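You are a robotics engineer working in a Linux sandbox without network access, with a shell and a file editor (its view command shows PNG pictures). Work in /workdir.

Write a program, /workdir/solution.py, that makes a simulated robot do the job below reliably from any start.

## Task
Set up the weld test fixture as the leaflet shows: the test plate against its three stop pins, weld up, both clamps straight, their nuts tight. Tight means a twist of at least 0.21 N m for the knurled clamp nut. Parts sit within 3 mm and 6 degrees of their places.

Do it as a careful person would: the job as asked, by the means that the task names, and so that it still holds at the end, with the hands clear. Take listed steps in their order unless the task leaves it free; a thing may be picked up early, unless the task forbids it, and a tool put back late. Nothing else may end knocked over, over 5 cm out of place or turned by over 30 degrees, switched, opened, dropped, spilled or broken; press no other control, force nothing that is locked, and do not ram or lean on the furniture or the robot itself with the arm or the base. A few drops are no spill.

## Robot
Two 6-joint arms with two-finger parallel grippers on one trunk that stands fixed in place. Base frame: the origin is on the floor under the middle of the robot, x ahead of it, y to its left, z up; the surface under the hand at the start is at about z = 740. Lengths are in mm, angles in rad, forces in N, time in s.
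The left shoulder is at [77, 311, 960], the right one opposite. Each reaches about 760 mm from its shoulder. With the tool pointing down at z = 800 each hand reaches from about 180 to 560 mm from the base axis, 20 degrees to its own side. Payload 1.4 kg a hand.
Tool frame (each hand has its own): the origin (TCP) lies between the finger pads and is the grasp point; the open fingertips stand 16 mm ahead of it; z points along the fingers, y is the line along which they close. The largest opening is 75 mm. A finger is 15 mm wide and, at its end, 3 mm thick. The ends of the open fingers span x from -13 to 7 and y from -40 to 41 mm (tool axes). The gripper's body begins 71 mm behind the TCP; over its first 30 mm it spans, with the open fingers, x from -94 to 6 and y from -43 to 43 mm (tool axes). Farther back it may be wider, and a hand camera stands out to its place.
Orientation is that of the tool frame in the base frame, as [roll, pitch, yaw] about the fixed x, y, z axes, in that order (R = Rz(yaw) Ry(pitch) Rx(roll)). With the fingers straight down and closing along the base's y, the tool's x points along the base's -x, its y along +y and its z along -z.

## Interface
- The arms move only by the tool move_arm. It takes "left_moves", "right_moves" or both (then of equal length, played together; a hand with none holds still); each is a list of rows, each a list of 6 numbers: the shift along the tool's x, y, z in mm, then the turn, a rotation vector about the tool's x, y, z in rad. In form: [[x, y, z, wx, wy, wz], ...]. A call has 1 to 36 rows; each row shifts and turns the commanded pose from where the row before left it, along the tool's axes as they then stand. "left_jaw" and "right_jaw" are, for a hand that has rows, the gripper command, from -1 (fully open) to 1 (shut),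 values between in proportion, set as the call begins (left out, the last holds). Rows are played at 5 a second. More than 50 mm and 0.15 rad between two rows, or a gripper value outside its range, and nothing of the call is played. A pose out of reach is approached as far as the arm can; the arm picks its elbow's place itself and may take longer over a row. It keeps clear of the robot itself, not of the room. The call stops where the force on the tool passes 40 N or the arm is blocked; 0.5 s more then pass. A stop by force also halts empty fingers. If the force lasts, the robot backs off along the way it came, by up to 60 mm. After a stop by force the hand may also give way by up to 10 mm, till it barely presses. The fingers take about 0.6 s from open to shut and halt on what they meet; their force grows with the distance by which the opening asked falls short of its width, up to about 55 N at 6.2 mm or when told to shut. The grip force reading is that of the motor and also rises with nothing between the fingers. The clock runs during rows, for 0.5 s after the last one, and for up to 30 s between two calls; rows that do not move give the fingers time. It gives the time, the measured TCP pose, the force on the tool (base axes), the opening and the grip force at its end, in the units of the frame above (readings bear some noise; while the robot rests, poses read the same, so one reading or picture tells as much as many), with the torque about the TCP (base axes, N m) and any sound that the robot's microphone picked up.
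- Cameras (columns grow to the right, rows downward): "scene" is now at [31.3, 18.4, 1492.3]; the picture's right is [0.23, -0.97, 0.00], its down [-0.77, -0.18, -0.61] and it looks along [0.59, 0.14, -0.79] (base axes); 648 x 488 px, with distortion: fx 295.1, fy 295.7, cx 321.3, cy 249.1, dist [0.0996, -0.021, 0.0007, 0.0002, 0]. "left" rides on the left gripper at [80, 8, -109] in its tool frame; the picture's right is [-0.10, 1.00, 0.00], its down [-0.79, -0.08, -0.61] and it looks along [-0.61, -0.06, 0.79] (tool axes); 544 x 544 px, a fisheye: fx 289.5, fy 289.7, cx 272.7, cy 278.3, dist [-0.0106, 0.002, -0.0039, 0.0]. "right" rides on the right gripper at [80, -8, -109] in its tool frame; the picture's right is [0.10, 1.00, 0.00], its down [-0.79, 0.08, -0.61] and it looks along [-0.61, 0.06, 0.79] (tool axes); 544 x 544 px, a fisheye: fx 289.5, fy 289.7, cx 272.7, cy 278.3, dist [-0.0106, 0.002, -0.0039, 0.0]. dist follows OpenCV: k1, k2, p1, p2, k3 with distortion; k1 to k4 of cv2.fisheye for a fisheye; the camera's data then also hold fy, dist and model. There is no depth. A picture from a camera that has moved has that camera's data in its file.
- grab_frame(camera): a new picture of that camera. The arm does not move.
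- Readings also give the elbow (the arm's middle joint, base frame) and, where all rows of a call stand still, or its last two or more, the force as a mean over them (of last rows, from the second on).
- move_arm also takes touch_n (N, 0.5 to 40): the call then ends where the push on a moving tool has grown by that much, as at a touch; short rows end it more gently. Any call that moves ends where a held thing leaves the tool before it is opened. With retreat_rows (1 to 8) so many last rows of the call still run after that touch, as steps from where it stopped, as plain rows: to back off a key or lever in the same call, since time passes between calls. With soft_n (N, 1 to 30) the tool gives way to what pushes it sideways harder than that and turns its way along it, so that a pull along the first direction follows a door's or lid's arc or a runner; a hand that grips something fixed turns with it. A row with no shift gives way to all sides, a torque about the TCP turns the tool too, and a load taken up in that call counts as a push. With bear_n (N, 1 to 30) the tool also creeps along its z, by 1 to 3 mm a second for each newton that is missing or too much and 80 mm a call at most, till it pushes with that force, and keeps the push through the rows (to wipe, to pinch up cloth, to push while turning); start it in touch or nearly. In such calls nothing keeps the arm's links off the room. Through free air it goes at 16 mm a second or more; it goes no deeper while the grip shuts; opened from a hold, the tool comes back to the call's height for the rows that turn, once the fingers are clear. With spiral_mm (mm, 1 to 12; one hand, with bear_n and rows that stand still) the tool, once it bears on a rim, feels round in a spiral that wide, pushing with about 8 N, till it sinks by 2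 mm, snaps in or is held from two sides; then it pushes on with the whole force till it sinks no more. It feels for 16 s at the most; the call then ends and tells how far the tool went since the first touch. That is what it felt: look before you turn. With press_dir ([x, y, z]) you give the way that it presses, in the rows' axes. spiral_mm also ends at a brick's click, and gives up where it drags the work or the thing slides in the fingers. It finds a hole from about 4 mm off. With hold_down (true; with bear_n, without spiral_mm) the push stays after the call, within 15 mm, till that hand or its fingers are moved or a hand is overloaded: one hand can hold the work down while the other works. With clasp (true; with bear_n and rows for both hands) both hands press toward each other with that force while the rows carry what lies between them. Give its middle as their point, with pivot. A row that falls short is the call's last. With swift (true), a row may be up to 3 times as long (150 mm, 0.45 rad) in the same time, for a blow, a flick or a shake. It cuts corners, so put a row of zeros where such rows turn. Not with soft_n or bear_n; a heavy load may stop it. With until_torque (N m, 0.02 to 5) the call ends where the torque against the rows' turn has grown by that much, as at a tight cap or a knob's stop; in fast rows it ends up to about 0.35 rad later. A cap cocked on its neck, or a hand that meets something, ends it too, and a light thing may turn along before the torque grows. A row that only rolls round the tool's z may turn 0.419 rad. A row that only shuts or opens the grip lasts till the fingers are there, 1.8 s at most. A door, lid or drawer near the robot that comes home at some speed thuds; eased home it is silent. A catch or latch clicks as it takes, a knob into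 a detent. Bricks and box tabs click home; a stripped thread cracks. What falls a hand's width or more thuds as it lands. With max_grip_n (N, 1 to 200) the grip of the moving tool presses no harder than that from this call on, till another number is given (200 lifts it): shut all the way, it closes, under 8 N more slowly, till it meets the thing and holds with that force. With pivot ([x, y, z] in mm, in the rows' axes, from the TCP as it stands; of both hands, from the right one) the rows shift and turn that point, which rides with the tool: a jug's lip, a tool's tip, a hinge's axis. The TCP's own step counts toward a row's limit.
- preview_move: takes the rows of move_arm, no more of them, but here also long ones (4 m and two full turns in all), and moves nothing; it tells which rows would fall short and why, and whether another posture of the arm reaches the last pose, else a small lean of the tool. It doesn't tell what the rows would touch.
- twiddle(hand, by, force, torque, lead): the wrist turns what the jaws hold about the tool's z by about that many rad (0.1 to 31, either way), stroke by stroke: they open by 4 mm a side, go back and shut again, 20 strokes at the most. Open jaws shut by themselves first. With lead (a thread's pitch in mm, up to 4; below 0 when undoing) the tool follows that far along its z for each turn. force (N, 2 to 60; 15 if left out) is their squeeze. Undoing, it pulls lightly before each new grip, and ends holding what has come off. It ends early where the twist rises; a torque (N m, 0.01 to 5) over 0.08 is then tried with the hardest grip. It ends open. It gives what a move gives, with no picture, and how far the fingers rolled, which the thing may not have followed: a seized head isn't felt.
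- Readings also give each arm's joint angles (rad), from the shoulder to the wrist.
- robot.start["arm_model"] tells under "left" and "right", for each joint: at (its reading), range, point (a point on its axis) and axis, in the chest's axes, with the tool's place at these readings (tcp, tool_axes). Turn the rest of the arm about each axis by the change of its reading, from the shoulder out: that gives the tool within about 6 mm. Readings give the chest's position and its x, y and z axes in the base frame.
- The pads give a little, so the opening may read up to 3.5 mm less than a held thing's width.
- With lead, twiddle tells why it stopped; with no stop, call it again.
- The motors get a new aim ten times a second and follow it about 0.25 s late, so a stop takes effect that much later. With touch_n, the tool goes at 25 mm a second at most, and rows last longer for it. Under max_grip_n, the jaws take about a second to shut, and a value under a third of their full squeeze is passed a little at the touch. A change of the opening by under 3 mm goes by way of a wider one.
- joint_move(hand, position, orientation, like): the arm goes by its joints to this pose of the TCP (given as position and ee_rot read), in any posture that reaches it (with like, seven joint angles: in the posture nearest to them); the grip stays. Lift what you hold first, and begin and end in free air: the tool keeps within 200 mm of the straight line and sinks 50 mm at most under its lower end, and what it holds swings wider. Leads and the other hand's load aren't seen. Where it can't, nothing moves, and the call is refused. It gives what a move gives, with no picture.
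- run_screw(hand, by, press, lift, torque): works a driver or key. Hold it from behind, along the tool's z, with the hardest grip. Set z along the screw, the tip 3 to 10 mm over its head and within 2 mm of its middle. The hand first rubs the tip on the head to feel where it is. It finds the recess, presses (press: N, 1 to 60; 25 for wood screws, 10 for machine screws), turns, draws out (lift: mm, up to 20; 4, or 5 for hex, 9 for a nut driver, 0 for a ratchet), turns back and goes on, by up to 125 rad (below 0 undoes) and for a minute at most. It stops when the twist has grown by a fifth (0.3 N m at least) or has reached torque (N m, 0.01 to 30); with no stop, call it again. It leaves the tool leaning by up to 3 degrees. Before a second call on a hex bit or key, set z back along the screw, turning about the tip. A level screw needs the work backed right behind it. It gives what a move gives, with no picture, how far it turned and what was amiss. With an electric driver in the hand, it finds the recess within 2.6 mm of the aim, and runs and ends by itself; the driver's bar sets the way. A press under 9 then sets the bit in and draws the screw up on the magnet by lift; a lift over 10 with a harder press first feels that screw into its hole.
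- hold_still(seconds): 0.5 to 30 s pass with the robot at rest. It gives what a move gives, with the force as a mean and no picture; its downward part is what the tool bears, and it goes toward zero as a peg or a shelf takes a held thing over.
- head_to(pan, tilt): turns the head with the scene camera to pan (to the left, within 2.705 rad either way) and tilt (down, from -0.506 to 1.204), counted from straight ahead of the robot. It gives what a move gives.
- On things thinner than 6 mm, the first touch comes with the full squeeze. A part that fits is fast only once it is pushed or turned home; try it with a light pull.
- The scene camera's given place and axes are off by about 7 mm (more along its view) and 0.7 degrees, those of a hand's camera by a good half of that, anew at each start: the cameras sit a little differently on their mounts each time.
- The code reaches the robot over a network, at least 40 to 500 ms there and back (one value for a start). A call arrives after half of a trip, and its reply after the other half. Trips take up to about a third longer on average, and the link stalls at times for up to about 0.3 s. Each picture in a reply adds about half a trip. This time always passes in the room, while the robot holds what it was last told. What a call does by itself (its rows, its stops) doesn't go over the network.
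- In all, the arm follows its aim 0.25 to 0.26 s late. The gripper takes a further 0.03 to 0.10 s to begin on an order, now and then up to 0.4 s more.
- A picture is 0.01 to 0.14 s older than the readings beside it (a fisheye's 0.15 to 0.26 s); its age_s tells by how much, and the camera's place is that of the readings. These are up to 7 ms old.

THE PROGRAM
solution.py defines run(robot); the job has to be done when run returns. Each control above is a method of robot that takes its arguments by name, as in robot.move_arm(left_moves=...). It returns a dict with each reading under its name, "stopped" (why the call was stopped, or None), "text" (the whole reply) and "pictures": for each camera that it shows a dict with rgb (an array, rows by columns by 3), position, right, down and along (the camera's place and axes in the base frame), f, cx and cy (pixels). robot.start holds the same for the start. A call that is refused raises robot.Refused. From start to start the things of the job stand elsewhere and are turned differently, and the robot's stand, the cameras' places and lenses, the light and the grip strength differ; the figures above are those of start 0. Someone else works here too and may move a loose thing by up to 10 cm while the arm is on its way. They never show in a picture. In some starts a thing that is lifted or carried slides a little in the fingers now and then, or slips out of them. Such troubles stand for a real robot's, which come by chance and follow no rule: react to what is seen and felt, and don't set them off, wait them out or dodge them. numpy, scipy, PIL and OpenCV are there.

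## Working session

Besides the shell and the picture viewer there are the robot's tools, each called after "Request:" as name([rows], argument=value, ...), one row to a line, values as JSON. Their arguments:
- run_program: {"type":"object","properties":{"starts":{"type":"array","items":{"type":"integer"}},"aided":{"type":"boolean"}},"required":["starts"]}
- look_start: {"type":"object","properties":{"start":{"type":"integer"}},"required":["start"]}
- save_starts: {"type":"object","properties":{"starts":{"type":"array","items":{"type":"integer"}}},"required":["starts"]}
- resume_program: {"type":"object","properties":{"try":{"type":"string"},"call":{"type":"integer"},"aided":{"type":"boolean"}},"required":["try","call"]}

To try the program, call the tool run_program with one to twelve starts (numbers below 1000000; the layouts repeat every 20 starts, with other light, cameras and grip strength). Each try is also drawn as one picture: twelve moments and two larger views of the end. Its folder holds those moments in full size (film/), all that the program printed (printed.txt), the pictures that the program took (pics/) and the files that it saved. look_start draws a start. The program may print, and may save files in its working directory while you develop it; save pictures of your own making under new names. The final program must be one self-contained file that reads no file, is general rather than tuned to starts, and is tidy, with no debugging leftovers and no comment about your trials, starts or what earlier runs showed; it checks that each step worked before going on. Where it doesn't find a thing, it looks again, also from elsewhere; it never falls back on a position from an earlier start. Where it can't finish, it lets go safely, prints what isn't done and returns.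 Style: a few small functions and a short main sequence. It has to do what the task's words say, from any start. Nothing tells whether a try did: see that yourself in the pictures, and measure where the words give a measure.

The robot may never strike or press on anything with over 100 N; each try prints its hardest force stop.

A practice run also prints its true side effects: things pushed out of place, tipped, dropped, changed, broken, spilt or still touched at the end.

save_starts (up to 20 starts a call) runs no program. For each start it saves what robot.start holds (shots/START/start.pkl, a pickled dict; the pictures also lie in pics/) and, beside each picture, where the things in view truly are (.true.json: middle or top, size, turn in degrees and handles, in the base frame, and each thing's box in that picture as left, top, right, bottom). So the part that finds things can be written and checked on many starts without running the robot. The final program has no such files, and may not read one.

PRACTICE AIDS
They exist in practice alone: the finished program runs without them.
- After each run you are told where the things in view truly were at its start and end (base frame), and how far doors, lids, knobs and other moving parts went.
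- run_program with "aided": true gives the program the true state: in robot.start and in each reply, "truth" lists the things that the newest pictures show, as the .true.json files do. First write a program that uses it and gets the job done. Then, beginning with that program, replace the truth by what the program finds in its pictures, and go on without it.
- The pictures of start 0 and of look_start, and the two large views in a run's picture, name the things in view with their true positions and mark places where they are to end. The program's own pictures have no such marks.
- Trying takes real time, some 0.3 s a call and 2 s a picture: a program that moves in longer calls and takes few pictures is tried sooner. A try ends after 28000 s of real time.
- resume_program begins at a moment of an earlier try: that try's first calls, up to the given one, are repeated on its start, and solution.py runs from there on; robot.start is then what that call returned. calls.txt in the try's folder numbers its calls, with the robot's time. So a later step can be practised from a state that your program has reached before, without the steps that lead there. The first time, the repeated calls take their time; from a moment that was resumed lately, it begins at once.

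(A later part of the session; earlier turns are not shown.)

```bash
cd /workdir && ls && ls src dev tmp runs shots | head -120 && wc -l src/*
```

```text
dev
pics
runs
shots
solution.py
src
start0
tmp
dev:
arm0.py
base.py
mont.py

runs:
002_start1
003_start0
004_start0
004_start13
004_start2
004_start9
005_start2

shots:
0
1
10
11
12
13
14
15
16
17
18
19
2
3
4
5
6
7
8
9

src:
a_geometry.py
b_models.py
c_vision.py
d_arm.py
e_finding.py

tmp:
b.png
ba.pkl
ba.py
cal.pkl
fing.py
fing2.py
fx.py
kin.py
parts.py
poses.pkl
reach.py
refine.py
t1.py
t2.py
t3.py
tfind.py
   84 src/a_geometry.py
  158 src/b_models.py
  160 src/c_vision.py
  186 src/d_arm.py
  101 src/e_finding.py
  689 total
```

```bash
cd /workdir && cat src/a_geometry.py src/b_models.py
```

```text
"""Sets up the weld test fixture in the leaflet's order, guided by the hand cameras."""
import itertools

import cv2
import numpy as np
from scipy.ndimage import gaussian_filter1d, maximum_filter1d
from scipy.spatial.transform import Rotation

DEG = np.pi / 180
UP = np.array([0., 0., 1.])


class Trouble(Exception):
    """A step did not work."""


# ---------------------------------------------------------------- rigid poses

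def pose(R=np.eye(3), p=(0, 0, 0)):
    T = np.eye(4)
    T[:3, :3], T[:3, 3] = R, p
    return T


def inv(T):
    return pose(T[:3, :3].T, -T[:3, :3].T @ T[:3, 3])


def apply(T, points):
    return np.asarray(points, float) @ T[:3, :3].T + T[:3, 3]


def rot(vector):
    return cv2.Rodrigues(np.asarray(vector, float))[0]


def rotvec(R):
    return Rotation.from_matrix(R).as_rotvec()


def norm(v):
    return np.linalg.norm(v, axis=-1)


def unit(v):
    return v / (norm(v)[..., None] + 1e-12)


def wrap(angle, period=2 * np.pi):
    return (angle + period / 2) % period - period / 2


def flat(x=0., y=0., z=0., yaw=0.):
    return pose(rot(UP * yaw), (x, y, z))


def yaw_of(T):
    return np.arctan2(T[1, 0], T[0, 0])


def shifted(T, shift):
    return pose(T[:3, :3], T[:3, 3] + shift)


def turned(T, turn, about):
    R = rot(turn)
    return pose(R, about - R @ about) @ T


def nudged(T, twist):
    """T shifted and turned along its own axes."""
    return T @ pose(rot(twist[3:]), twist[:3])


def twist_between(A, B):
    D = inv(A) @ B
    return np.r_[D[:3, 3], rotvec(D[:3, :3])]


def aimed(point, heading, tilt):
    """Tool pose with level jaws whose fingers lean from straight down toward the heading."""
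    return pose(rot(UP * heading) @ rot([0, -tilt, 0]) @ np.diag([-1., 1, -1]), point)


# ---------------------------------------------------------------- shapes of things

COLOURS = dict(  # of level and of upright faces
    bench=((68, 98, 78), (68, 98, 78)), base=((98, 98, 103), (52, 66, 59)), hole=((42, 42, 45), (42, 42, 45)),
    label=((175, 172, 160), (175, 172, 160)), black=((40, 39, 42), (26, 27, 27)), slot=((14, 14, 15), (14, 14, 15)),
    steel=((135, 137, 143), (70, 85, 78)), stud=((125, 128, 133), (72, 75, 78)), wood=((175, 168, 148), (100, 105, 88)),
    bore=((85, 80, 68), (85, 80, 68)), brass=((140, 100, 28), (120, 88, 25)), blue=((38, 75, 135), (22, 55, 100)),
    rust=((88, 58, 45), (50, 38, 28)), red=((135, 36, 30), (85, 22, 16)), redbore=((32, 9, 8), (32, 9, 8)),
    weld=((62, 58, 58), (55, 52, 52)), yellow=((150, 120, 25), (135, 108, 18)), hand=((25, 27, 28), (25, 27, 28)))
PAINT = {name: 2 * i for i, name in enumerate(COLOURS)}
PALETTE = np.array(list(COLOURS.values()), float).reshape(-1, 3)


def circle(radius, x=0., y=0., sides=20):
    angles = np.arange(sides) * 2 * np.pi / sides
    return np.c_[np.cos(angles), np.sin(angles)] * radius / np.sqrt(np.cos(np.pi / sides)) + (x, y)


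def rectangle(x0, x1, y0, y1):
    return np.array([(x0, y0), (x1, y0), (x1, y1), (x0, y1)], float)


def at_height(outline, z):
    return np.c_[outline, np.full(len(outline), float(z))]


def along_edges(starts, ends, spacing):
    """Points spread along line segments, with their directions and segment numbers."""
    counts = np.maximum(np.round(norm(ends - starts) / spacing), 1).astype(int)
    which = np.repeat(np.arange(len(starts)), counts)
    share = np.concatenate([(np.arange(n) + .5) / n for n in counts])[:, None]
    return starts[which] + share * (ends - starts)[which], unit(ends - starts)[which], which


class Solid:
    """A convex solid spanned between two rings of corners."""

    def __init__(self, low, high, paint):
        low, high = np.array(low, float), np.array(high, float)
        k, self.paint = len(low), PAINT[paint]
        self.corners = np.r_[low, high]
        self.middle = self.corners.mean(0)
        self.radius = norm(self.corners - self.middle).max()
        low2, high2, side = np.roll(low, -1, 0), np.roll(high, -1, 0), np.arange(k)
        anchors = np.r_[(low + high + low2 + high2) / 4, low[:1], high[:1]]
        normals = unit(np.r_[np.cross(high2 - low, high - low2),
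                             [np.cross(r[1] - r[0], r[2] - r[1]) for r in (low, high)]])
        self.normals = normals * np.sign(np.sum(normals * (anchors - self.middle), 1))[:, None]
        self.offsets = np.sum(self.normals * anchors, 1)
        faces = np.r_[np.c_[side, side * 0 + k], np.c_[side, side * 0 + k + 1], np.c_[side, np.roll(side, 1)]]
        spacing = np.clip(self.radius / 12, 2., 6.)
        self.points, self.directions, edge = along_edges(np.r_[low, high, low], np.r_[low2, high2, high], spacing)
        self.faces, self.sharp = faces[edge], (edge < 2 * k) | (k < 10)

    def edges(self, eye):
        """Points and directions of the outline and of the creases seen from the eye."""
        facing = (self.normals @ eye > self.offsets)[self.faces].sum(1)
        seen = (facing == 1) | ((facing == 2) & self.sharp)
        return self.points[seen], self.directions[seen]

    def hit(self, eye, rays, grow=0.):
        """Distance at which each ray enters the solid, and the paint there."""
        depth, paint, to_middle = np.full(len(rays), np.inf), np.full(len(rays), self.paint), self.middle - eye
        near = to_middle @ to_middle - (rays @ to_middle) ** 2 < (self.radius + 2 * grow) ** 2
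        slope = rays[near] @ self.normals.T + 1e-12
        reach = (self.offsets + grow - self.normals @ eye) / slope
        entries = np.where(slope < 0, reach, -np.inf)
        enter, leave = entries.max(1), np.where(slope > 0, reach, np.inf).min(1)
        depth[near] = np.where((enter < leave) & (enter > 0), enter, np.inf)
        paint[near] += entries[:, -2:].max(1) < enter
        return depth, paint

    def distance(self, points):
        return (points @ self.normals.T - self.offsets).max(-1)


def prism(outline, z0, z1, paint):
    return Solid(at_height(outline, z0), at_height(outline, z1), paint)


def patch(outline, z, paint):
    """A hole or label, drawn as a film on a level face."""
    film = prism(outline, z - .02, z + .02, paint)
    film.sharp[:] = False
    return film


class Body:
    """A thing made of solids and patches, with its pose T in the base frame."""

    def __init__(self, kind, solids, patches=(), T=None):
        self.kind, self.solids, self.patches, self.T = kind, list(solids), list(patches), T

    def edges(self, eye):
        local = apply(inv(self.T), eye)
        points, directions = zip(*(s.edges(local) for s in self.solids + self.patches))
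        return apply(self.T, np.vstack(points)), np.vstack(directions) @ self.T[:3, :3].T


BENCH_Z = 740.
BLOCK = 22.  # height of the fixture's base and of both racks; their frames lie in their top faces
SHANK = 12.
PEGS = dict(button=(9., 14.), pin=(7., 23.), post=(9., 26.))  # radius and height of the head
HOLES = dict(button=[(-9, -40), (12, 0), (-9, 40)], pin=[(32.3, -26), (32.3, 26), (-19, 62.3)],
             post=[(0, -106), (0, 106)])
STUD_Y, STUD_TOP = 78., 66.
SLOT_X, RAIL_TOP = 70.6, 13.
RACK_HOLES = [(x, y) for y in (-25, 25) for x in (-63, -21, 21, 63)]


def bore(z, paint, radius=5.1, x=0., y=0.):
    return patch(circle(radius, x, y, 12), z, paint)


SHAPES = dict(
    fixture=([prism(rectangle(-70, 90, -130, 130), -21.6, 0, "base"),
              prism(rectangle(61.45, 79.6, -83.7, 83.7), 0, RAIL_TOP, "black"),
              *(prism(circle(4.95, 0, y, 12), 0, STUD_TOP, "stud") for y in (-STUD_Y, STUD_Y))],
             [*(bore(0, "hole", 5.05, *hole) for holes in HOLES.values() for hole in holes),
              patch(rectangle(-62, -47.85, -55.1, 55.1), .62, "label"),
              patch(rectangle(SLOT_X - 1.9, SLOT_X + 1.9, -75.5, 75.5), RAIL_TOP, "slot")]),
    rack=([prism(rectangle(-85, 85, -47, 47), -BLOCK, 0, "wood")], [bore(0, "bore", 5.1, *h) for h in RACK_HOLES]),
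    stand=([prism(rectangle(-86, 86, -22, 22), -BLOCK, 0, "wood")], []),
    plate=([prism(rectangle(-55, 55, -25, 25), 0, 12, "rust"),
            Solid(at_height(rectangle(-5.5, 5.5, -25, 25), 12), at_height(rectangle(-2, 2, -23, 23), 15), "weld")], []),
    clamp=([prism([(-38, -11), (18, -11), (35, -5.2), (35, 5.2), (18, 11), (-38, 11)], 0, 12, "red")],
           [bore(z, "redbore", 5.7) for z in (0, 12)]),
    washer=([prism(circle(11.15), 0, 8, "steel")], [bore(z, "hole", 5.7) for z in (0, 8)]),
    nut=([prism(circle(16.2), 6, 20, "black"), prism(circle(10), 0, 6, "black")], [bore(z, "slot", 5.4) for z in (0, 20)]),
    shield=([prism(rectangle(-75, 75, -1.5, 1.5), 0, 75, "yellow")], []),
    trunk=([prism(rectangle(-200, 180, -460, 460), 800, 895, "hand")], []),
    **{kind: ([prism(circle(PEGS[kind][0]), 0, PEGS[kind][1], paint), prism(circle(4.7, sides=12), -SHANK, 0, paint)], [])
       for kind, paint in (("button", "black"), ("pin", "brass"), ("post", "blue"))})


def make(kind, T=None):
    return Body(kind, *SHAPES[kind], T)


FINGER = [(15.4, -3.6, 0., 2.65), (-1.1, -19.1, 0., 5.7), (-30., -51.7, 2.85, 19.7), (-56., -85., 3., 34.)]
PINCH = np.array([5., 0., 14.])  # between the finger corners that lie lowest when the tool leans forward


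def fingers(opening, tip_paint="hand"):
    solids = []
    for side in (1, -1):
        rings = [at_height(rectangle(x, 6.5, side * (opening / 2 + inner), side * (opening / 2 + outer)), z)
                 for z, x, inner, outer in FINGER]
        solids += [Solid(a, b, paint) for a, b, paint in zip(rings, rings[1:], (tip_paint, tip_paint, "hand"))]
    return solids


def beam(start, end, half):
    across = unit(np.cross(end - start, (.01, .02, 1)))
    ring = rectangle(-half, half, -half, half) @ np.array([across, np.cross(unit(end - start), across)])
    return Solid(start + ring, end + ring, "hand")
```

```bash
cd /workdir && cat src/c_vision.py src/d_arm.py
```

```text
# ---------------------------------------------------------------- fitting shapes to pictures

class View:
    """One picture with its lens and the camera's pose T."""

    def __init__(self, picture):
        self.rgb = picture["rgb"].astype(np.float32)
        self.focal = np.array([picture["f"], picture.get("fy", picture["f"])])
        self.centre = np.array([picture["cx"], picture["cy"]])
        self.fisheye = picture.get("model") == "fisheye"
        dist = list(picture.get("dist", [0] * 5))
        self.bend = (dist if self.fisheye else [dist[0], dist[1], dist[4]])[::-1] + [1]
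        axes = np.array([picture["right"], picture["down"], picture["along"]]).T
        self.T = pose(rot(rotvec(axes)), picture["position"])
        self.hands = []

    @property
    def eye(self):
        return self.T[:3, 3]

    def project(self, points):
        local = apply(inv(self.T), points)
        off = norm(local[..., :2]) + 1e-9
        t = np.arctan2(off, local[..., 2])
        t = np.minimum(t, 1.5) if self.fisheye else np.tan(np.minimum(t, 1.1))
        return local[..., :2] * (t * np.polyval(self.bend, t * t) / off)[..., None] * self.focal + self.centre

    def rays(self, pixels):
        bent = (np.asarray(pixels, float) - self.centre) / self.focal
        t = norm(bent)
        for _ in range(6):
            t = norm(bent) / np.polyval(self.bend, t * t)
        t = (t if self.fisheye else np.arctan(t))[..., None]
        return np.concatenate([unit(bent) * np.sin(t), np.cos(t)], -1) @ self.T[:3, :3].T

    def shows(self, pixels, border=4):
        inside = np.all((pixels > border) & (pixels < np.array(self.rgb.shape[1::-1]) - 1 - border), -1)
        return inside & (norm((pixels - self.centre) / self.focal) < (1.02 if self.fisheye else 9))

    def colours(self, pixels):
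        return cv2.remap(self.rgb, pixels.astype(np.float32), None, cv2.INTER_CUBIC, borderMode=cv2.BORDER_REPLICATE)


def cast(eye, rays, bodies):
    """Depth and paint of what each ray meets first."""
    depth, paint = np.full(len(rays), np.inf), np.full(len(rays), PAINT["bench"])
    for body in bodies:
        local_eye, local_rays = apply(inv(body.T), eye), rays @ body.T[:3, :3]
        for solid in body.solids + body.patches:
            reach, face = solid.hit(local_eye, local_rays, 1.5 if body.kind == "hand" else 0.)
            paint = np.where(reach < depth, face, paint)
            depth = np.minimum(depth, reach)
    return depth, paint


class Edges:
    """The visible edge points of some bodies, and how edge-like the picture is across each."""
    STEP = .5

    def __init__(self, view, bodies, scene, span):
        points, directions = map(np.vstack, zip(*(b.edges(view.eye) for b in bodies)))
        scene = list(dict.fromkeys([*bodies, *scene, *view.hands]))
        pixels, sight = view.project(points), points - view.eye
        keep = view.shows(pixels) & (cast(view.eye, unit(sight), scene)[0] > norm(sight) - 1.5)
        points, pixels = points[keep], pixels[keep]
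        tangents = view.project(points + directions[keep]) - pixels
        normals = unit(tangents)[:, ::-1] * (1, -1)
        before, after = (cast(view.eye, view.rays(pixels + s * normals), scene)[1] for s in (-1.2, 1.2))
        keep = (before != after) & (np.maximum(before, after) < PAINT["hand"])
        self.view, self.points, self.pixels, self.normals = view, points[keep], pixels[keep], normals[keep]
        self.before, self.after = before[keep], after[keep]
        self.weights = np.minimum(norm(tangents[keep]) / 1.2, 1)
        self.offsets = np.arange(-span, span + .1, self.STEP)
        self.score = self.strength = np.zeros((0, len(self.offsets)))
        if keep.any():
            self.rate()

    def rate(self):
        """Scores each offset by its contrast and by how well the colours on both sides fit."""
        offsets = np.arange(self.offsets[0] - 2, self.offsets[-1] + 2.1, self.STEP)
        line = self.pixels[:, None] + offsets[:, None] * self.normals[:, None]
        sideways = (self.normals[:, ::-1] * (1, -1))[:, None]
        profile = np.mean([self.view.colours(line + s * sideways) for s in (-1.5, -.5, .5, 1.5)], 0).clip(0)
        self.strength = norm(gaussian_filter1d(profile, 1.3, axis=1, order=1))[:, 4:-4] / self.STEP
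        logs, palette = np.log(profile + 10), np.log(PALETTE + 10)
        wanted = (palette[self.after] - palette[self.before])[:, None]
        miss = logs[:, 8:] - logs[:, :-8] - wanted
        tint, wanted_tint = (norm(v - v.mean(-1, keepdims=True)) for v in (miss, wanted))
        light = .3 + .3 * np.abs(wanted.mean(-1)) + .4 * wanted_tint
        fit = np.exp(-.5 * (miss.mean(-1) / light) ** 2 - .5 * (tint / (.09 + .4 * wanted_tint)) ** 2)
        contrast = self.strength / (profile[:, 4:-4].mean(-1) + 40)
        peak = self.strength >= maximum_filter1d(self.strength, 5, axis=1)
        peak[:, [0, -1]] = False
        self.score = peak * fit * contrast ** 2 / (contrast ** 2 + .05 ** 2)

    def slopes(self, T):
        """How far each edge moves across itself for a twist along the axes of T."""
        moved = (apply(nudged(T, twist * 1e-4) @ inv(T), self.points) for twist in np.eye(6))
        return np.stack([np.sum((self.view.project(m) - self.pixels) * self.normals, 1) for m in moved], 1) * 1e4


def search(score, weights, offsets, slopes, centre, spread):
    """Coarse search for the twist that lays the most edge points on edges of the picture."""
    random, rows = np.random.default_rng(0), np.arange(len(score))
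    best, seeds = centre, centre[None]
    for scale in (1.2, .6, .3, .15, .07):
        blur = max(np.sqrt(np.mean(np.sum((slopes * spread) ** 2, 1))) * scale * .3, .7) / Edges.STEP
        field = np.max([np.roll(score, k, 1) * np.exp(-.5 * (k / blur) ** 2)
                        for k in range(-int(2.5 * blur), int(2.5 * blur) + 1)], 0)
        twists = seeds[random.integers(len(seeds), size=700)] + random.normal(size=(700, 6)) * spread * scale
        twists[0] = best
        columns = np.round((twists @ slopes.T - offsets[0]) / Edges.STEP).astype(int)
        merit = (field[rows, columns.clip(0, len(offsets) - 1)] * (columns >= 0) * (columns < len(offsets))) @ weights
        seeds = twists[np.argsort(.2 * np.sum(((twists - centre) / spread) ** 2, 1) - merit)[:8]]
        best = seeds[0]
    return best


def settle(score, strength, weights, offsets, slopes, twist, centre, spread):
    """Robust least squares on the nearest edges: the twist, its information and each point's agreement."""
    rows = np.arange(len(score))
    for width in (1.5, 1., .7, .5, .5):
        expected = slopes @ twist
        column = np.argmax(score * np.exp(-.5 * ((offsets - expected[:, None]) / (1.5 * width)) ** 2), 1)
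        column = column.clip(1, len(offsets) - 2)
        a, b, c = (strength[rows, column + k] for k in (-1, 0, 1))
        found = offsets[column] + Edges.STEP * np.clip((c - a) / (2 * np.maximum(2 * b - a - c, 1e-6)), -.5, .5)
        trust = weights * score[rows, column] / (1 + ((found - expected) / width) ** 2) ** 2 / .4 ** 2
        information = slopes.T @ (slopes * trust[:, None])
        twist = np.linalg.solve(information + np.diag(spread ** -2.), slopes.T @ (trust * found) + centre / spread ** 2)
    return twist, information, (np.abs(found - slopes @ twist) < 1.) & (score[rows, column] > .2)


class Fit:
    """Moves the bodies, or with of_camera the one view's camera, until edges and pictures agree."""

    def __init__(self, views, bodies, scene, spread, of_camera=False, frame=None):
        mover = views[0] if of_camera else bodies[0]
        prior = frame = mover.T if frame is None else frame
        link, spread = inv(frame) @ mover.T, np.maximum(spread, 1e-5)
        self.share, self.count, self.information = 0., 0., np.zeros((6, 6))
        reach = np.max(spread[:3]) + np.max(spread[3:]) * (150 if of_camera else 30)
        nearest = max(min(norm(v.eye - frame[:3, 3]) for v in views), 100)
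        for first, span in ((True, int(np.clip(800 * reach / nearest, 5, 45))), (False, 4), (False, 3)):
            sets = [Edges(view, bodies, scene, span) for view in views]
            score, strength, weights = (np.concatenate([getattr(e, name) for e in sets])
                                        for name in ("score", "strength", "weights"))
            if len(weights) < 6:
                break
            slopes = np.vstack([e.slopes(frame) for e in sets]) * (-1 if of_camera else 1)
            centre, offsets = twist_between(frame, prior), sets[0].offsets
            twist = search(score, weights, offsets, slopes, centre, spread) if first else np.zeros(6)
            twist, self.information, agree = settle(score, strength, weights, offsets, slopes, twist, centre, spread)
            frame = nudged(frame, twist)
            mover.T = frame @ link
            self.count, self.share = weights @ agree, weights @ agree / weights.sum()
            self.sets, self.agree = sets, agree
        self.change = twist_between(prior, frame)


# ---------------------------------------------------------------- arm kinematics

JOINT_RANGE = np.array([(-2.58, 3.02), (-1.53, 2.05), (.24, 3.05), (-1.53, 1.53), (.04, 3.10), (-2.05, 2.05)])
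UPPER_ARM, FOREARM, ELBOW_STRAIGHT, WRIST_LINK = 264., 252.2, .2402, 74.
WRIST_TO_TOOL = np.array([44., 0., 166.4])
FLIP = np.diag([-1., 1, -1])


def forward(q, sign):
    """Tool poses, and the places of elbow, wrist pitch joint, wrist and wrist motor, for joint angles."""
    q = np.moveaxis(np.asarray(q), -1, 0)
    out = np.stack([np.cos(q[0]), -sign * np.sin(q[0]), 0 * q[0]], -1)
    pitch = q[1] + q[2] + q[3]

    def link(length, angle):
        return length * (np.sin(angle)[..., None] * out + np.cos(angle)[..., None] * UP)

    elbow = (60, 300 * sign, 960) + 20 * out + link(UPPER_ARM, q[1])
    knuckle = elbow + link(FOREARM, q[1] + q[2] - ELBOW_STRAIGHT)
    wrist = knuckle + link(WRIST_LINK, pitch)
    R = (Rotation.from_euler("ZYX", np.stack([-sign * q[0], pitch - np.pi, sign * (q[4] - np.pi / 2)], -1))
         * Rotation.from_rotvec(sign * q[5][..., None] * UP)).as_matrix() @ FLIP
    T = np.zeros(R.shape[:-2] + (4, 4))
    T[..., :3, :3], T[..., :3, 3], T[..., 3, 3] = R, wrist + R @ WRIST_TO_TOOL, 1
    return T, (elbow, knuckle, wrist, wrist + link(75, pitch - np.pi / 2))


def inverse(T, sign):
    """Joint angles for tool poses, and how far (rad) they stay from limits and full stretch."""
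    R = T[..., :3, :3]
    wrist = T[..., :3, 3] - R @ WRIST_TO_TOOL - (60, 300 * sign, 960)
    heading = np.arctan2(wrist[..., 1], wrist[..., 0])
    rest = (Rotation.from_rotvec(-heading[..., None] * UP) * Rotation.from_matrix(R @ FLIP)).as_matrix()
    pitch = np.arctan2(rest[..., 0, 2], rest[..., 2, 2]) + np.pi
    swing, roll = -np.arcsin(rest[..., 1, 2].clip(-1, 1)), np.arctan2(rest[..., 1, 0], rest[..., 1, 1])
    x, z = norm(wrist[..., :2]) - 20 - WRIST_LINK * np.sin(pitch), wrist[..., 2] - WRIST_LINK * np.cos(pitch)
    cosine = (x * x + z * z - UPPER_ARM ** 2 - FOREARM ** 2) / (2 * UPPER_ARM * FOREARM)
    bend = np.arccos(cosine.clip(-1, 1))
    lift = np.arctan2(x, z) - np.arctan2(FOREARM * np.sin(bend), UPPER_ARM + FOREARM * np.cos(bend))
    elbow = bend + ELBOW_STRAIGHT
    q = np.stack([-sign * heading, lift, elbow, pitch - lift - elbow, sign * swing + np.pi / 2, sign * roll], -1)
    spare = np.minimum(q - JOINT_RANGE[:, 0], JOINT_RANGE[:, 1] - q) - (.1, .1, .3, .08, .15, .08)
    return q, spare.min(-1) - np.maximum(cosine - 1, 0) * 10


class Calibration:
    """Kalman filter for how the true tool pose differs from the one that the motors report.

    State: joint offsets, a shift of the arm's base, a tool offset, and play that fades as the arm moves.
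    """
    PLAY = np.array([.8, .8, .8, .003, .003, .003])

    def __init__(self, sign):
        self.sign, self.state = sign, np.zeros(21)
        self.cov = np.diag(np.r_[.015, .015, .015, .05, .03, .02, 10, 10, 8, 2, 2, 2.5, [.006] * 3, self.PLAY] ** 2)

    def true_pose(self, reading, state=None):
        state = self.state if state is None else state
        T = forward(inverse(reading, self.sign)[0] + state[:6], self.sign)[0]
        return nudged(shifted(T, self.base_shift(state)), state[9:15] + state[15:])

    def reading_for(self, T):
        bare = shifted(T @ inv(nudged(np.eye(4), self.state[9:15] + self.state[15:])), -self.base_shift(self.state))
        return forward(inverse(bare, self.sign)[0] - self.state[:6], self.sign)[0]

    def base_shift(self, state):
        """The shift is counted so that joint offsets cancel in the middle of the workspace."""
        middle = np.array([.2, .6, 1.4, .9, 1.57, .2])
        tools = forward([middle, middle + state[:6]], self.sign)[0]
        return state[6:9] + tools[0, :3, 3] - tools[1, :3, 3]

    def slopes(self, reading):
        T = self.true_pose(reading)
        return np.stack([twist_between(T, self.true_pose(reading, self.state + d)) for d in np.eye(21) * 1e-4], 1) * 1e4

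    def spread(self, reading):
        H = self.slopes(reading)
        return np.sqrt(np.diag(H @ self.cov @ H.T))

    def moved(self, distance):
        keep = np.r_[np.ones(15), np.full(6, np.exp(-.03 - distance / 80))]
        self.state, self.cov = self.state * keep, self.cov * np.outer(keep, keep)
        self.cov[15:, 15:] += np.diag(self.PLAY ** 2 * (1 - keep[15:] ** 2))

    def observe(self, reading, seen, information):
        H = self.slopes(reading)
        noise = np.linalg.inv(information + np.diag([1e-3] * 3 + [10] * 3)) + np.diag([.1] * 3 + [.0005] * 3) ** 2
        gain = self.cov @ H.T @ np.linalg.inv(H @ self.cov @ H.T + noise)
        self.state = self.state + gain @ twist_between(self.true_pose(reading), seen)
        self.cov = self.cov - gain @ H @ self.cov


# ---------------------------------------------------------------- one arm

def rows_between(A, B, step, turn=.13):
    """Rows for move_arm that lead straight from pose A to pose B."""
    twist = twist_between(A, B)
    n = int(max(norm(twist[:3]) / step, norm(twist[3:]) / turn)) + 1
    return [(np.r_[rot(-twist[3:] * i / n) @ twist[:3], twist[3:]] / n).tolist() for i in range(n)]


class Arm:
    """An arm with its gripper and camera. T is the best estimate of the true tool pose."""

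    def __init__(self, robot, side):
        self.robot, self.side, self.sign = robot, side, 1 if side == "left" else -1
        self.calibration = Calibration(self.sign)
        self.held = self.grip = self.other = None
        self.take(robot.start)
        self.command = self.reading
        self.given_mount = self.mount = inv(self.reading) @ View(robot.start["pictures"][side]).T

    def take(self, reply):
        self.reading = pose(Rotation.from_euler("xyz", reply[self.side + "_ee_rot"]).as_matrix(),
                            reply[self.side + "_position"])
        self.force, self.torque = (np.array(reply[self.side + name]) for name in ("_ft_force", "_ft_torque"))
        self.opening, self.stopped = reply[self.side + "_grip_width"], reply["stopped"]
        self.estimate()

    def estimate(self):
        self.T = self.calibration.true_pose(self.reading)
        if self.held:
            self.held.T = self.T @ self.grip

    def play(self, rows, opening=None, **options):
        if opening is not None:
            options[self.side + "_jaw"] = float(np.clip(1 - opening / 37.5, -1, 1))
        self.calibration.moved(sum(norm(row[:3]) + 150 * norm(row[3:]) for row in rows))
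        for start in range(0, len(rows), 36):
            self.take(self.robot.move_arm(**{self.side + "_moves": rows[start:start + 36]}, **options))
            if self.stopped:
                self.command = self.reading
                break

    def move(self, *poses, step=30., turn=.13, rest=0, free=True, **options):
        """Goes straight through true tool poses. In free air the reading corrects the remembered command."""
        aims = [self.command] + [self.calibration.reading_for(T) for T in poses]
        self.command = aims[-1]
        self.play([r for a, b in zip(aims, aims[1:]) for r in rows_between(a, b, step, turn)] + [[0.] * 6] * rest, **options)
        if free:
            self.command = nudged(self.command, .25 * twist_between(self.command, self.reading))

    def reach(self, T, within=1., tries=6, **options):
        """Moves, then corrects until the soft joints have truly got there."""
        for _ in range(tries):
            self.move(T, **options)
            if norm((apply(self.T, PINCH) - apply(T, PINCH)) * (1, 1, .6)) < within or self.stopped:
                break

    def set_jaws(self, opening, rows=3, **options):
        self.play([[0.] * 6] * rows, opening, **options)

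    def body(self):
        """The hand and forearm as solids, for hiding things in pictures and for keeping clear of them."""
        elbow, knuckle, wrist, motor = (apply(inv(self.T), p) for p in forward(inverse(self.T, self.sign)[0], self.sign)[1])
        half = max(self.opening / 2 + 34, 45)
        lens, behind = apply(self.mount, [(0, 0, -.5), (0, 0, -22)])
        return Body("hand", [*fingers(self.opening), prism(rectangle(-94, 8, -half, half), -72, -52, "hand"),
                             prism(rectangle(-94, 6, -45, 45), -101, -72, "hand"),
                             prism(circle(33, -44, 0, 8), -200, -101, "hand"),
                             beam(lens - 2 * self.mount[:3, 2], behind, 11), beam(behind, np.array([-20., 0, -125]), 5),
                             beam(elbow, knuckle, 40), beam(knuckle, wrist, 48),
                             beam(wrist, 1.45 * motor - .45 * wrist, 40)], T=self.T)

    def spheres(self, tools, opening):
        """Centres (for each tool pose), radii and wanted clearances of spheres that cover the hand and forearm."""
        rows = []
        for z in (14, 9, 4, -2, -9, -17, -26, -36, -46, -56):
            far, inner, outer = (np.interp(-z, [-f[0] for f in FINGER], [f[i] for f in FINGER]) for i in (1, 2, 3))
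            r = min((outer - inner) / 2, 6)
            rows += [(x, side * (opening / 2 + y), z, r) for side in (1, -1)
                     for x in np.linspace(far + r, 6.5 - r, int((6.5 - far) / (5 + r)) + 2)
                     for y in np.linspace(inner + r, outer - r, int((outer - inner) / 12.1) + 1)]
        half = max(opening / 2 + 24, 35)
        rows += [(x, y, -62, 11) for x in np.linspace(-84, -2, 6) for y in np.linspace(-half, half, 8)]
        rows += [(x, y, -86, 16) for x in np.linspace(-79, -9, 4) for y in np.linspace(-30, 30, 4)]
        rows += [(-44, 0, z, 33) for z in (-115, -140, -166)]
        camera = apply(self.mount, list(itertools.product((-5.5, 5.5), (-5.5, 5.5), (-4, -15))))
        rows += [(*c, 5.5) for c in camera] + [(*c, 7) for c in np.linspace(camera.mean(0), (-20, 0, -125), 10)]
        rows = np.array(rows)
        elbow, knuckle, wrist, motor = forward(inverse(tools, self.sign)[0], self.sign)[1]
        links = np.stack([motor, knuckle, (knuckle + wrist) / 2, .75 * knuckle + .25 * elbow, (knuckle + elbow) / 2], 1)
        centres = np.concatenate([rows[:, :3] @ tools[:, :3, :3].transpose(0, 2, 1) + tools[:, None, :3, 3], links], 1)
        return centres, np.r_[rows[:, 3], [48] * 5], np.r_[np.minimum(1 + .08 * (14 - rows[:, 2]), 10), [15] * 5]
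```

```bash
cd /workdir && cat src/e_finding.py tmp/tfind.py; cat dev/mont.py; cat tmp/fx.py | head -60
```

```text
# ---------------------------------------------------------------- finding things

WORK_AREA = np.array([(250, -620), (830, 620)])


def surface_points(view, rays, depth):
    return view.eye + rays * np.minimum(depth, (BENCH_Z - view.eye[2]) / np.minimum(rays[:, 2], -1e-3))[:, None]


class Evidence:
    """For each paint, how much better it explains each pixel than the known scene does."""

    def __init__(self, view, scene):
        self.view, self.scene, self.stride = view, [*scene, *view.hands], 2 if view.fisheye else 1
        rgb = (cv2.GaussianBlur(view.rgb, (3, 3), 0) if view.fisheye else view.rgb)[::self.stride, ::self.stride]
        shape = rgb.shape[:2]
        pixels = np.stack(np.mgrid[:shape[0], :shape[1]][::-1], -1).reshape(-1, 2) * self.stride
        rays = view.rays(pixels)
        depth, paint = cast(view.eye, rays, self.scene)
        points = surface_points(view, rays, depth)
        usable = view.shows(pixels) & (paint < PAINT["hand"])
        area = usable & np.all((points[:, :2] > WORK_AREA[0]) & (points[:, :2] < WORK_AREA[1]), 1)
        self.rays, self.points = rays.reshape(*shape, 3), points.reshape(*shape, 3)
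        self.depth, self.usable, self.area, paint = (a.reshape(shape) for a in (depth, usable, area, paint))
        bench = rgb[self.area & (paint == PAINT["bench"])]
        self.logs = np.log(rgb * PALETTE[PAINT["bench"]] / (np.median(bench, 0) + 1 if len(bench) else 80) + 8)
        self.known = np.maximum(self.likelihood(PAINT["bench"]), -.5)
        for p in np.unique(paint):
            near = cv2.dilate((paint == p).astype(np.uint8), np.ones((3, 3))) > 0
            self.known[near] = np.maximum(self.known[near], self.likelihood(p, near))
        self.maps = {}

    def likelihood(self, paint, where=slice(None)):
        wanted = np.log(PALETTE[paint] + 8)
        miss = self.logs[where] - wanted
        light = miss.mean(-1)
        tint = .06 + .18 * norm(wanted - wanted.mean())
        shade = np.where(light < 0, .9 if paint == PAINT["bench"] else .45, .33)
        return -.5 * (light / shade) ** 2 - .5 * (norm(miss - light[..., None]) / tint) ** 2 - 2 * np.log(tint)

    def gain(self, paint):
        if paint not in self.maps:
            self.maps[paint] = (np.tanh((self.likelihood(paint) - self.known) / 3) * self.usable).astype(np.float32)
        return self.maps[paint]

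    def match(self, body, slack):
        """Best total and mean gain of the body's picture within some mm of its pose, and that pose."""
        corners = apply(body.T, np.vstack([s.corners for s in body.solids]))
        middle = corners.mean(0)
        pad = int(slack * self.view.focal[0] / norm(middle - self.view.eye) / self.stride) + 1
        pixels = self.view.project(corners) / self.stride
        (x0, y0), (x1, y1) = np.clip([pixels.min(0), pixels.max(0) + 2], pad, np.array(self.depth.shape[::-1]) - pad).astype(int)
        if x1 <= x0 or y1 <= y0:
            return 0., 0., body.T
        depth, paint = (a.reshape(y1 - y0, -1) for a in cast(self.view.eye, self.rays[y0:y1, x0:x1].reshape(-1, 3), [body]))
        seen = depth < self.depth[y0:y1, x0:x1]
        total = np.zeros((2 * pad + 1, 2 * pad + 1))
        for p in np.unique(paint[seen]):
            total += cv2.matchTemplate(self.gain(p)[y0 - pad:y1 + pad, x0 - pad:x1 + pad],
                                       (seen & (paint == p)).astype(np.float32), cv2.TM_CCORR)
        shift = (np.array(np.unravel_index(total.argmax(), total.shape))[::-1] - pad) * self.stride
        ray = self.view.rays(self.view.project(middle) + shift)
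        found = self.view.eye + ray * (middle[2] - self.view.eye[2]) / min(ray[2], -.05)
        return total.max(), total.max() / max(seen.sum(), 1), shifted(body.T, (found - middle) * (1, 1, 0))

    def spots(self, body, count):
        """Places on the known surfaces where the body's main colour gathers."""
        solid = body.solids[0]
        scale = self.view.focal[0] / np.median(norm(self.points[self.area] - self.view.eye)) / self.stride
        heat = np.maximum(self.gain(solid.paint), self.gain(solid.paint + 1)).clip(0) * self.area
        size = max(.35 * solid.radius * scale, 1.2)
        heat = cv2.GaussianBlur(heat, (0, 0), size) - cv2.GaussianBlur(heat, (0, 0), 3 * size)
        for _ in range(count):
            y, x = np.unravel_index(heat.argmax(), heat.shape)
            if heat[y, x] > .04:
                yield self.points[y, x]
            cv2.circle(heat, (int(x), int(y)), int(3 * size) + 1, 0., -1)

    def best(self, body, poses, slack):
        """Sets the body at the best of some rough poses and fits it there; gives its mean gain and edge share."""
        matches = []
        for body.T in poses:
            matches.append(self.match(body, slack))
        body.T = max(matches, key=lambda m: m[0])[2]
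        fit = Fit([self.view], [body], self.scene, np.array([3, 3, 0, 0, 0, .08]), frame=pose(p=body.T[:3, 3]))
        return self.match(body, 1)[1], fit.share

    def find(self, body, rests, count=5):
        """Looks for the body, in any of some resting poses, all over the picture."""
        results = []
        for spot in self.spots(body, count):
            poses = []
            for rest in rests:
                middle, ray = apply(rest, body.solids[0].middle), unit(spot - self.view.eye)
                poses.append(shifted(rest, spot + (ray * middle[2] / ray[2] - middle) * (1, 1, 0)))
            gain, share = self.best(body, poses, 4 + .3 * body.solids[0].radius)
            results.append((gain * share, body.T))
        quality, body.T = max(results, key=lambda r: r[0], default=(0., None))
        return quality


import sys,pickle,time,json,glob
for f in sorted(glob.glob('src/[a-e]_*.py')): exec(open(f).read())
np.set_printoptions(suppress=True,precision=1,linewidth=170)
for st in map(int,sys.argv[1:]):
    d=pickle.load(open(f'shots/{st}/start.pkl','rb')); r=type('r',(),dict(start=d)); A=[Arm(r,s) for s in ('left','right')]
    if st==0:
        for a in A: print((inverse(a.reading,a.sign)[0]-np.array(d[a.side+'_joint angles'])[[0,1,3,4,5,6]])*1000,twist_between(a.reading,a.T))
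    v=View(d['pictures']['scene']); v.hands=[a.body() for a in A]; tr=json.load(open(f'shots/{st}/pics/000_scene.true.json'))['things']
    scene=[]; t0=time.time(); s=''
    for kind,rests in [('fixture',[flat(z=BLOCK,yaw=a*DEG) for a in range(-30,31,10)]),('shield',[flat(z=8,yaw=a*DEG) for a in range(0,180,10)]),('rack',[flat(z=BLOCK,yaw=a*DEG) for a in range(0,180,10)]),('plate',[flat(yaw=a*DEG) for a in range(0,180,10)])]+[('clamp',[flat(yaw=a*DEG) for a in range(0,360,10)])]*2+[('nut',[flat()])]*2+[('washer',[flat()])]*2:
        b=make(kind); q=Evidence(v,scene).find(b,rests)
        if b.T is None: s+=f' {kind[:2]} none'; continue
        e=min([np.hypot(*(b.T[:2,3]-t['centre'][:2])) for t in tr if t['name'].endswith(kind)] or [-1])
        s+=f' {kind[:2]} {q:.2f}'+(f'/{e:.0f}' if e>=0 else str(b.T[:2,3].astype(int)))
        if q>.1: scene.append(b)
        if kind=='shield': scene.append(make('stand',shifted(b.T,14*UP)))
        if kind=='rack':
            ev=Evidence(v,scene); 
            for h in RACK_HOLES:
                g={k:ev.match(make(k,b.T@flat(*h)),2)[1] for k in PEGS}; k=max(g,key=g.get); s+=k[1]+'%d'%(g[k]*10); scene.append(make(k,b.T@flat(*h)))
    print(st,s,'%.0fs'%(time.time()-t0))
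import sys,pickle,glob,cv2,numpy as np
def load(run,i):
    return pickle.load(open(glob.glob(f'/workdir/runs/{run}*/**/p{int(i):03d}_*.pkl',recursive=True)[0],'rb'))
if __name__=='__main__':
    run=sys.argv[1]; cols=int(sys.argv[2]); sc=float(sys.argv[3]); ims=[]
    for a in sys.argv[4:]:
        p=load(run,a); im=p['rgb']
        if p['model']=='fisheye': im=im[::-1,::-1]
        else: im=np.pad(im[:,52:596],((28,28),(0,0),(0,0)))
        im=cv2.resize(np.ascontiguousarray(im),None,fx=sc,fy=sc,interpolation=cv2.INTER_CUBIC if sc>1 else cv2.INTER_AREA)
        cv2.putText(im,a,(5,20),0,0.7,(255,255,0),2); ims.append(im)
    while len(ims)%cols: ims.append(ims[0]*0)
    cv2.imwrite('/workdir/tmp/a.png',np.vstack([np.hstack(ims[i:i+cols]) for i in range(0,len(ims),cols)])[...,::-1])
import sys,pickle,time; sys.path.insert(0,'dev')
from mont import load
for f in ('a_geometry','b_models','c_vision'): exec(open(f'src/{f}.py').read())
np.set_printoptions(suppress=True,precision=2,linewidth=170)
PAR=dict(x0=-70,x1=90,h=21.6,hr=5.05,heel=106,bx=-9,by=40,mx=12,px=32.3,py=26,lx=-19,ly=62.3,sy=78,sr=4.95,sh=66,l0=-62,l1=-47.85,lw=55.1,r0=61.45,r1=79.6,rw=83.7,rh=13,s0=68.7,s1=72.6,sw=75.5,lz=.62)
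def fixture(T,**k):
    p=type('p',(),{**PAR,**k})
    H=[(0,p.heel),(0,-p.heel),(p.bx,p.by),(p.bx,-p.by),(p.mx,0),(p.px,p.py),(p.px,-p.py),(p.lx,p.ly)]
    return Body('fixture',[prism(rectangle(p.x0,p.x1,-130,130),-p.h,0,'base'),prism(rectangle(p.r0,p.r1,-p.rw,p.rw),0,p.rh,'black')]+[prism(circle(p.sr,0,s*p.sy,12),0,p.sh,'steel') for s in (1,-1)],
      [patch(circle(p.hr,*h,12),0,'hole') for h in H]+[patch(rectangle(p.l0,p.l1,-p.lw,p.lw),p.lz,'label'),patch(rectangle(p.s0,p.s1,-p.sw,p.sw),p.rh,'slot')],T)
def mount(side):
    s=1 if side=='left' else -1
    return pose(rot(rotvec(np.array([[-.0976*s,.9952,0],[-.787,-.0772*s,-.612],[-.609,-.0597*s,.791]]).T)),(80,8*s,-109))
def hand(T,w):
    S=[Solid(at_height(rectangle(-3,8,*sorted((s*w/2,s*(w/2+3)))),17),at_height(rectangle(-90,8,*sorted((s*w/2,s*(w/2+32)))),-58),'hand') for s in (1,-1)]
    return Body('hand',S+[prism(rectangle(-94,8,-65,65),-200,-56,'hand')],T=T)
def draw(view,fit,sc=1.):
    im=cv2.resize(view.rgb.astype(np.uint8),None,fx=sc,fy=sc,interpolation=cv2.INTER_CUBIC); k=0
    for e in fit.sets:
        for p in e.pixels:
            if e.view is view: cv2.circle(im,tuple(np.round(((p+.5)*sc-.5)*16).astype(int)),14,(0,255,0) if fit.agree[k] else (255,0,0),-1,cv2.LINE_AA,4)
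            k+=1
    return im[::-1,::-1] if view.fisheye else im
if __name__=='__main__':
  out={};ims=[]
  for st,c in ((0,(611,43)),(2,(560,-10)),(9,(620,-10)),(13,(602,52))):
    run=f'004_start{st}'; F=fixture(flat(*c,760)); v=View(load(run,0))
    f=Fit([v],[F],[],np.array([10,10,0,0,0,.02])); print(st,F.T[:3,3],f.share,f.count)
    for side,ids in (('left',range(1,27)),('right',range(32,58))):
        sh=[]
        for i in ids:
            v=View(load(run,i)); T0=v.T.copy(); M=mount(side)
            for sp in (1,.5,.2):
                v.hands=[hand(v.T@inv(M),75)]; t=time.time()
                f=Fit([v],[F],[],np.array([6,6,6,.04,.04,.04])*sp,True,v.T@inv(M))
            sh.append(f.share); out[st,i]=(side,T0,v.T.copy(),F.T.copy(),f.share,f.information)
            if i in (3,40) and st!=13: ims.append(draw(v,f))
        print(side,np.array(sh),time.time()-t)
  pickle.dump(out,open('tmp/poses.pkl','wb'))
  cv2.imwrite('tmp/a.png',np.vstack([np.hstack(ims[0::2]),np.hstack(ims[1::2])])[...,::-1])
```

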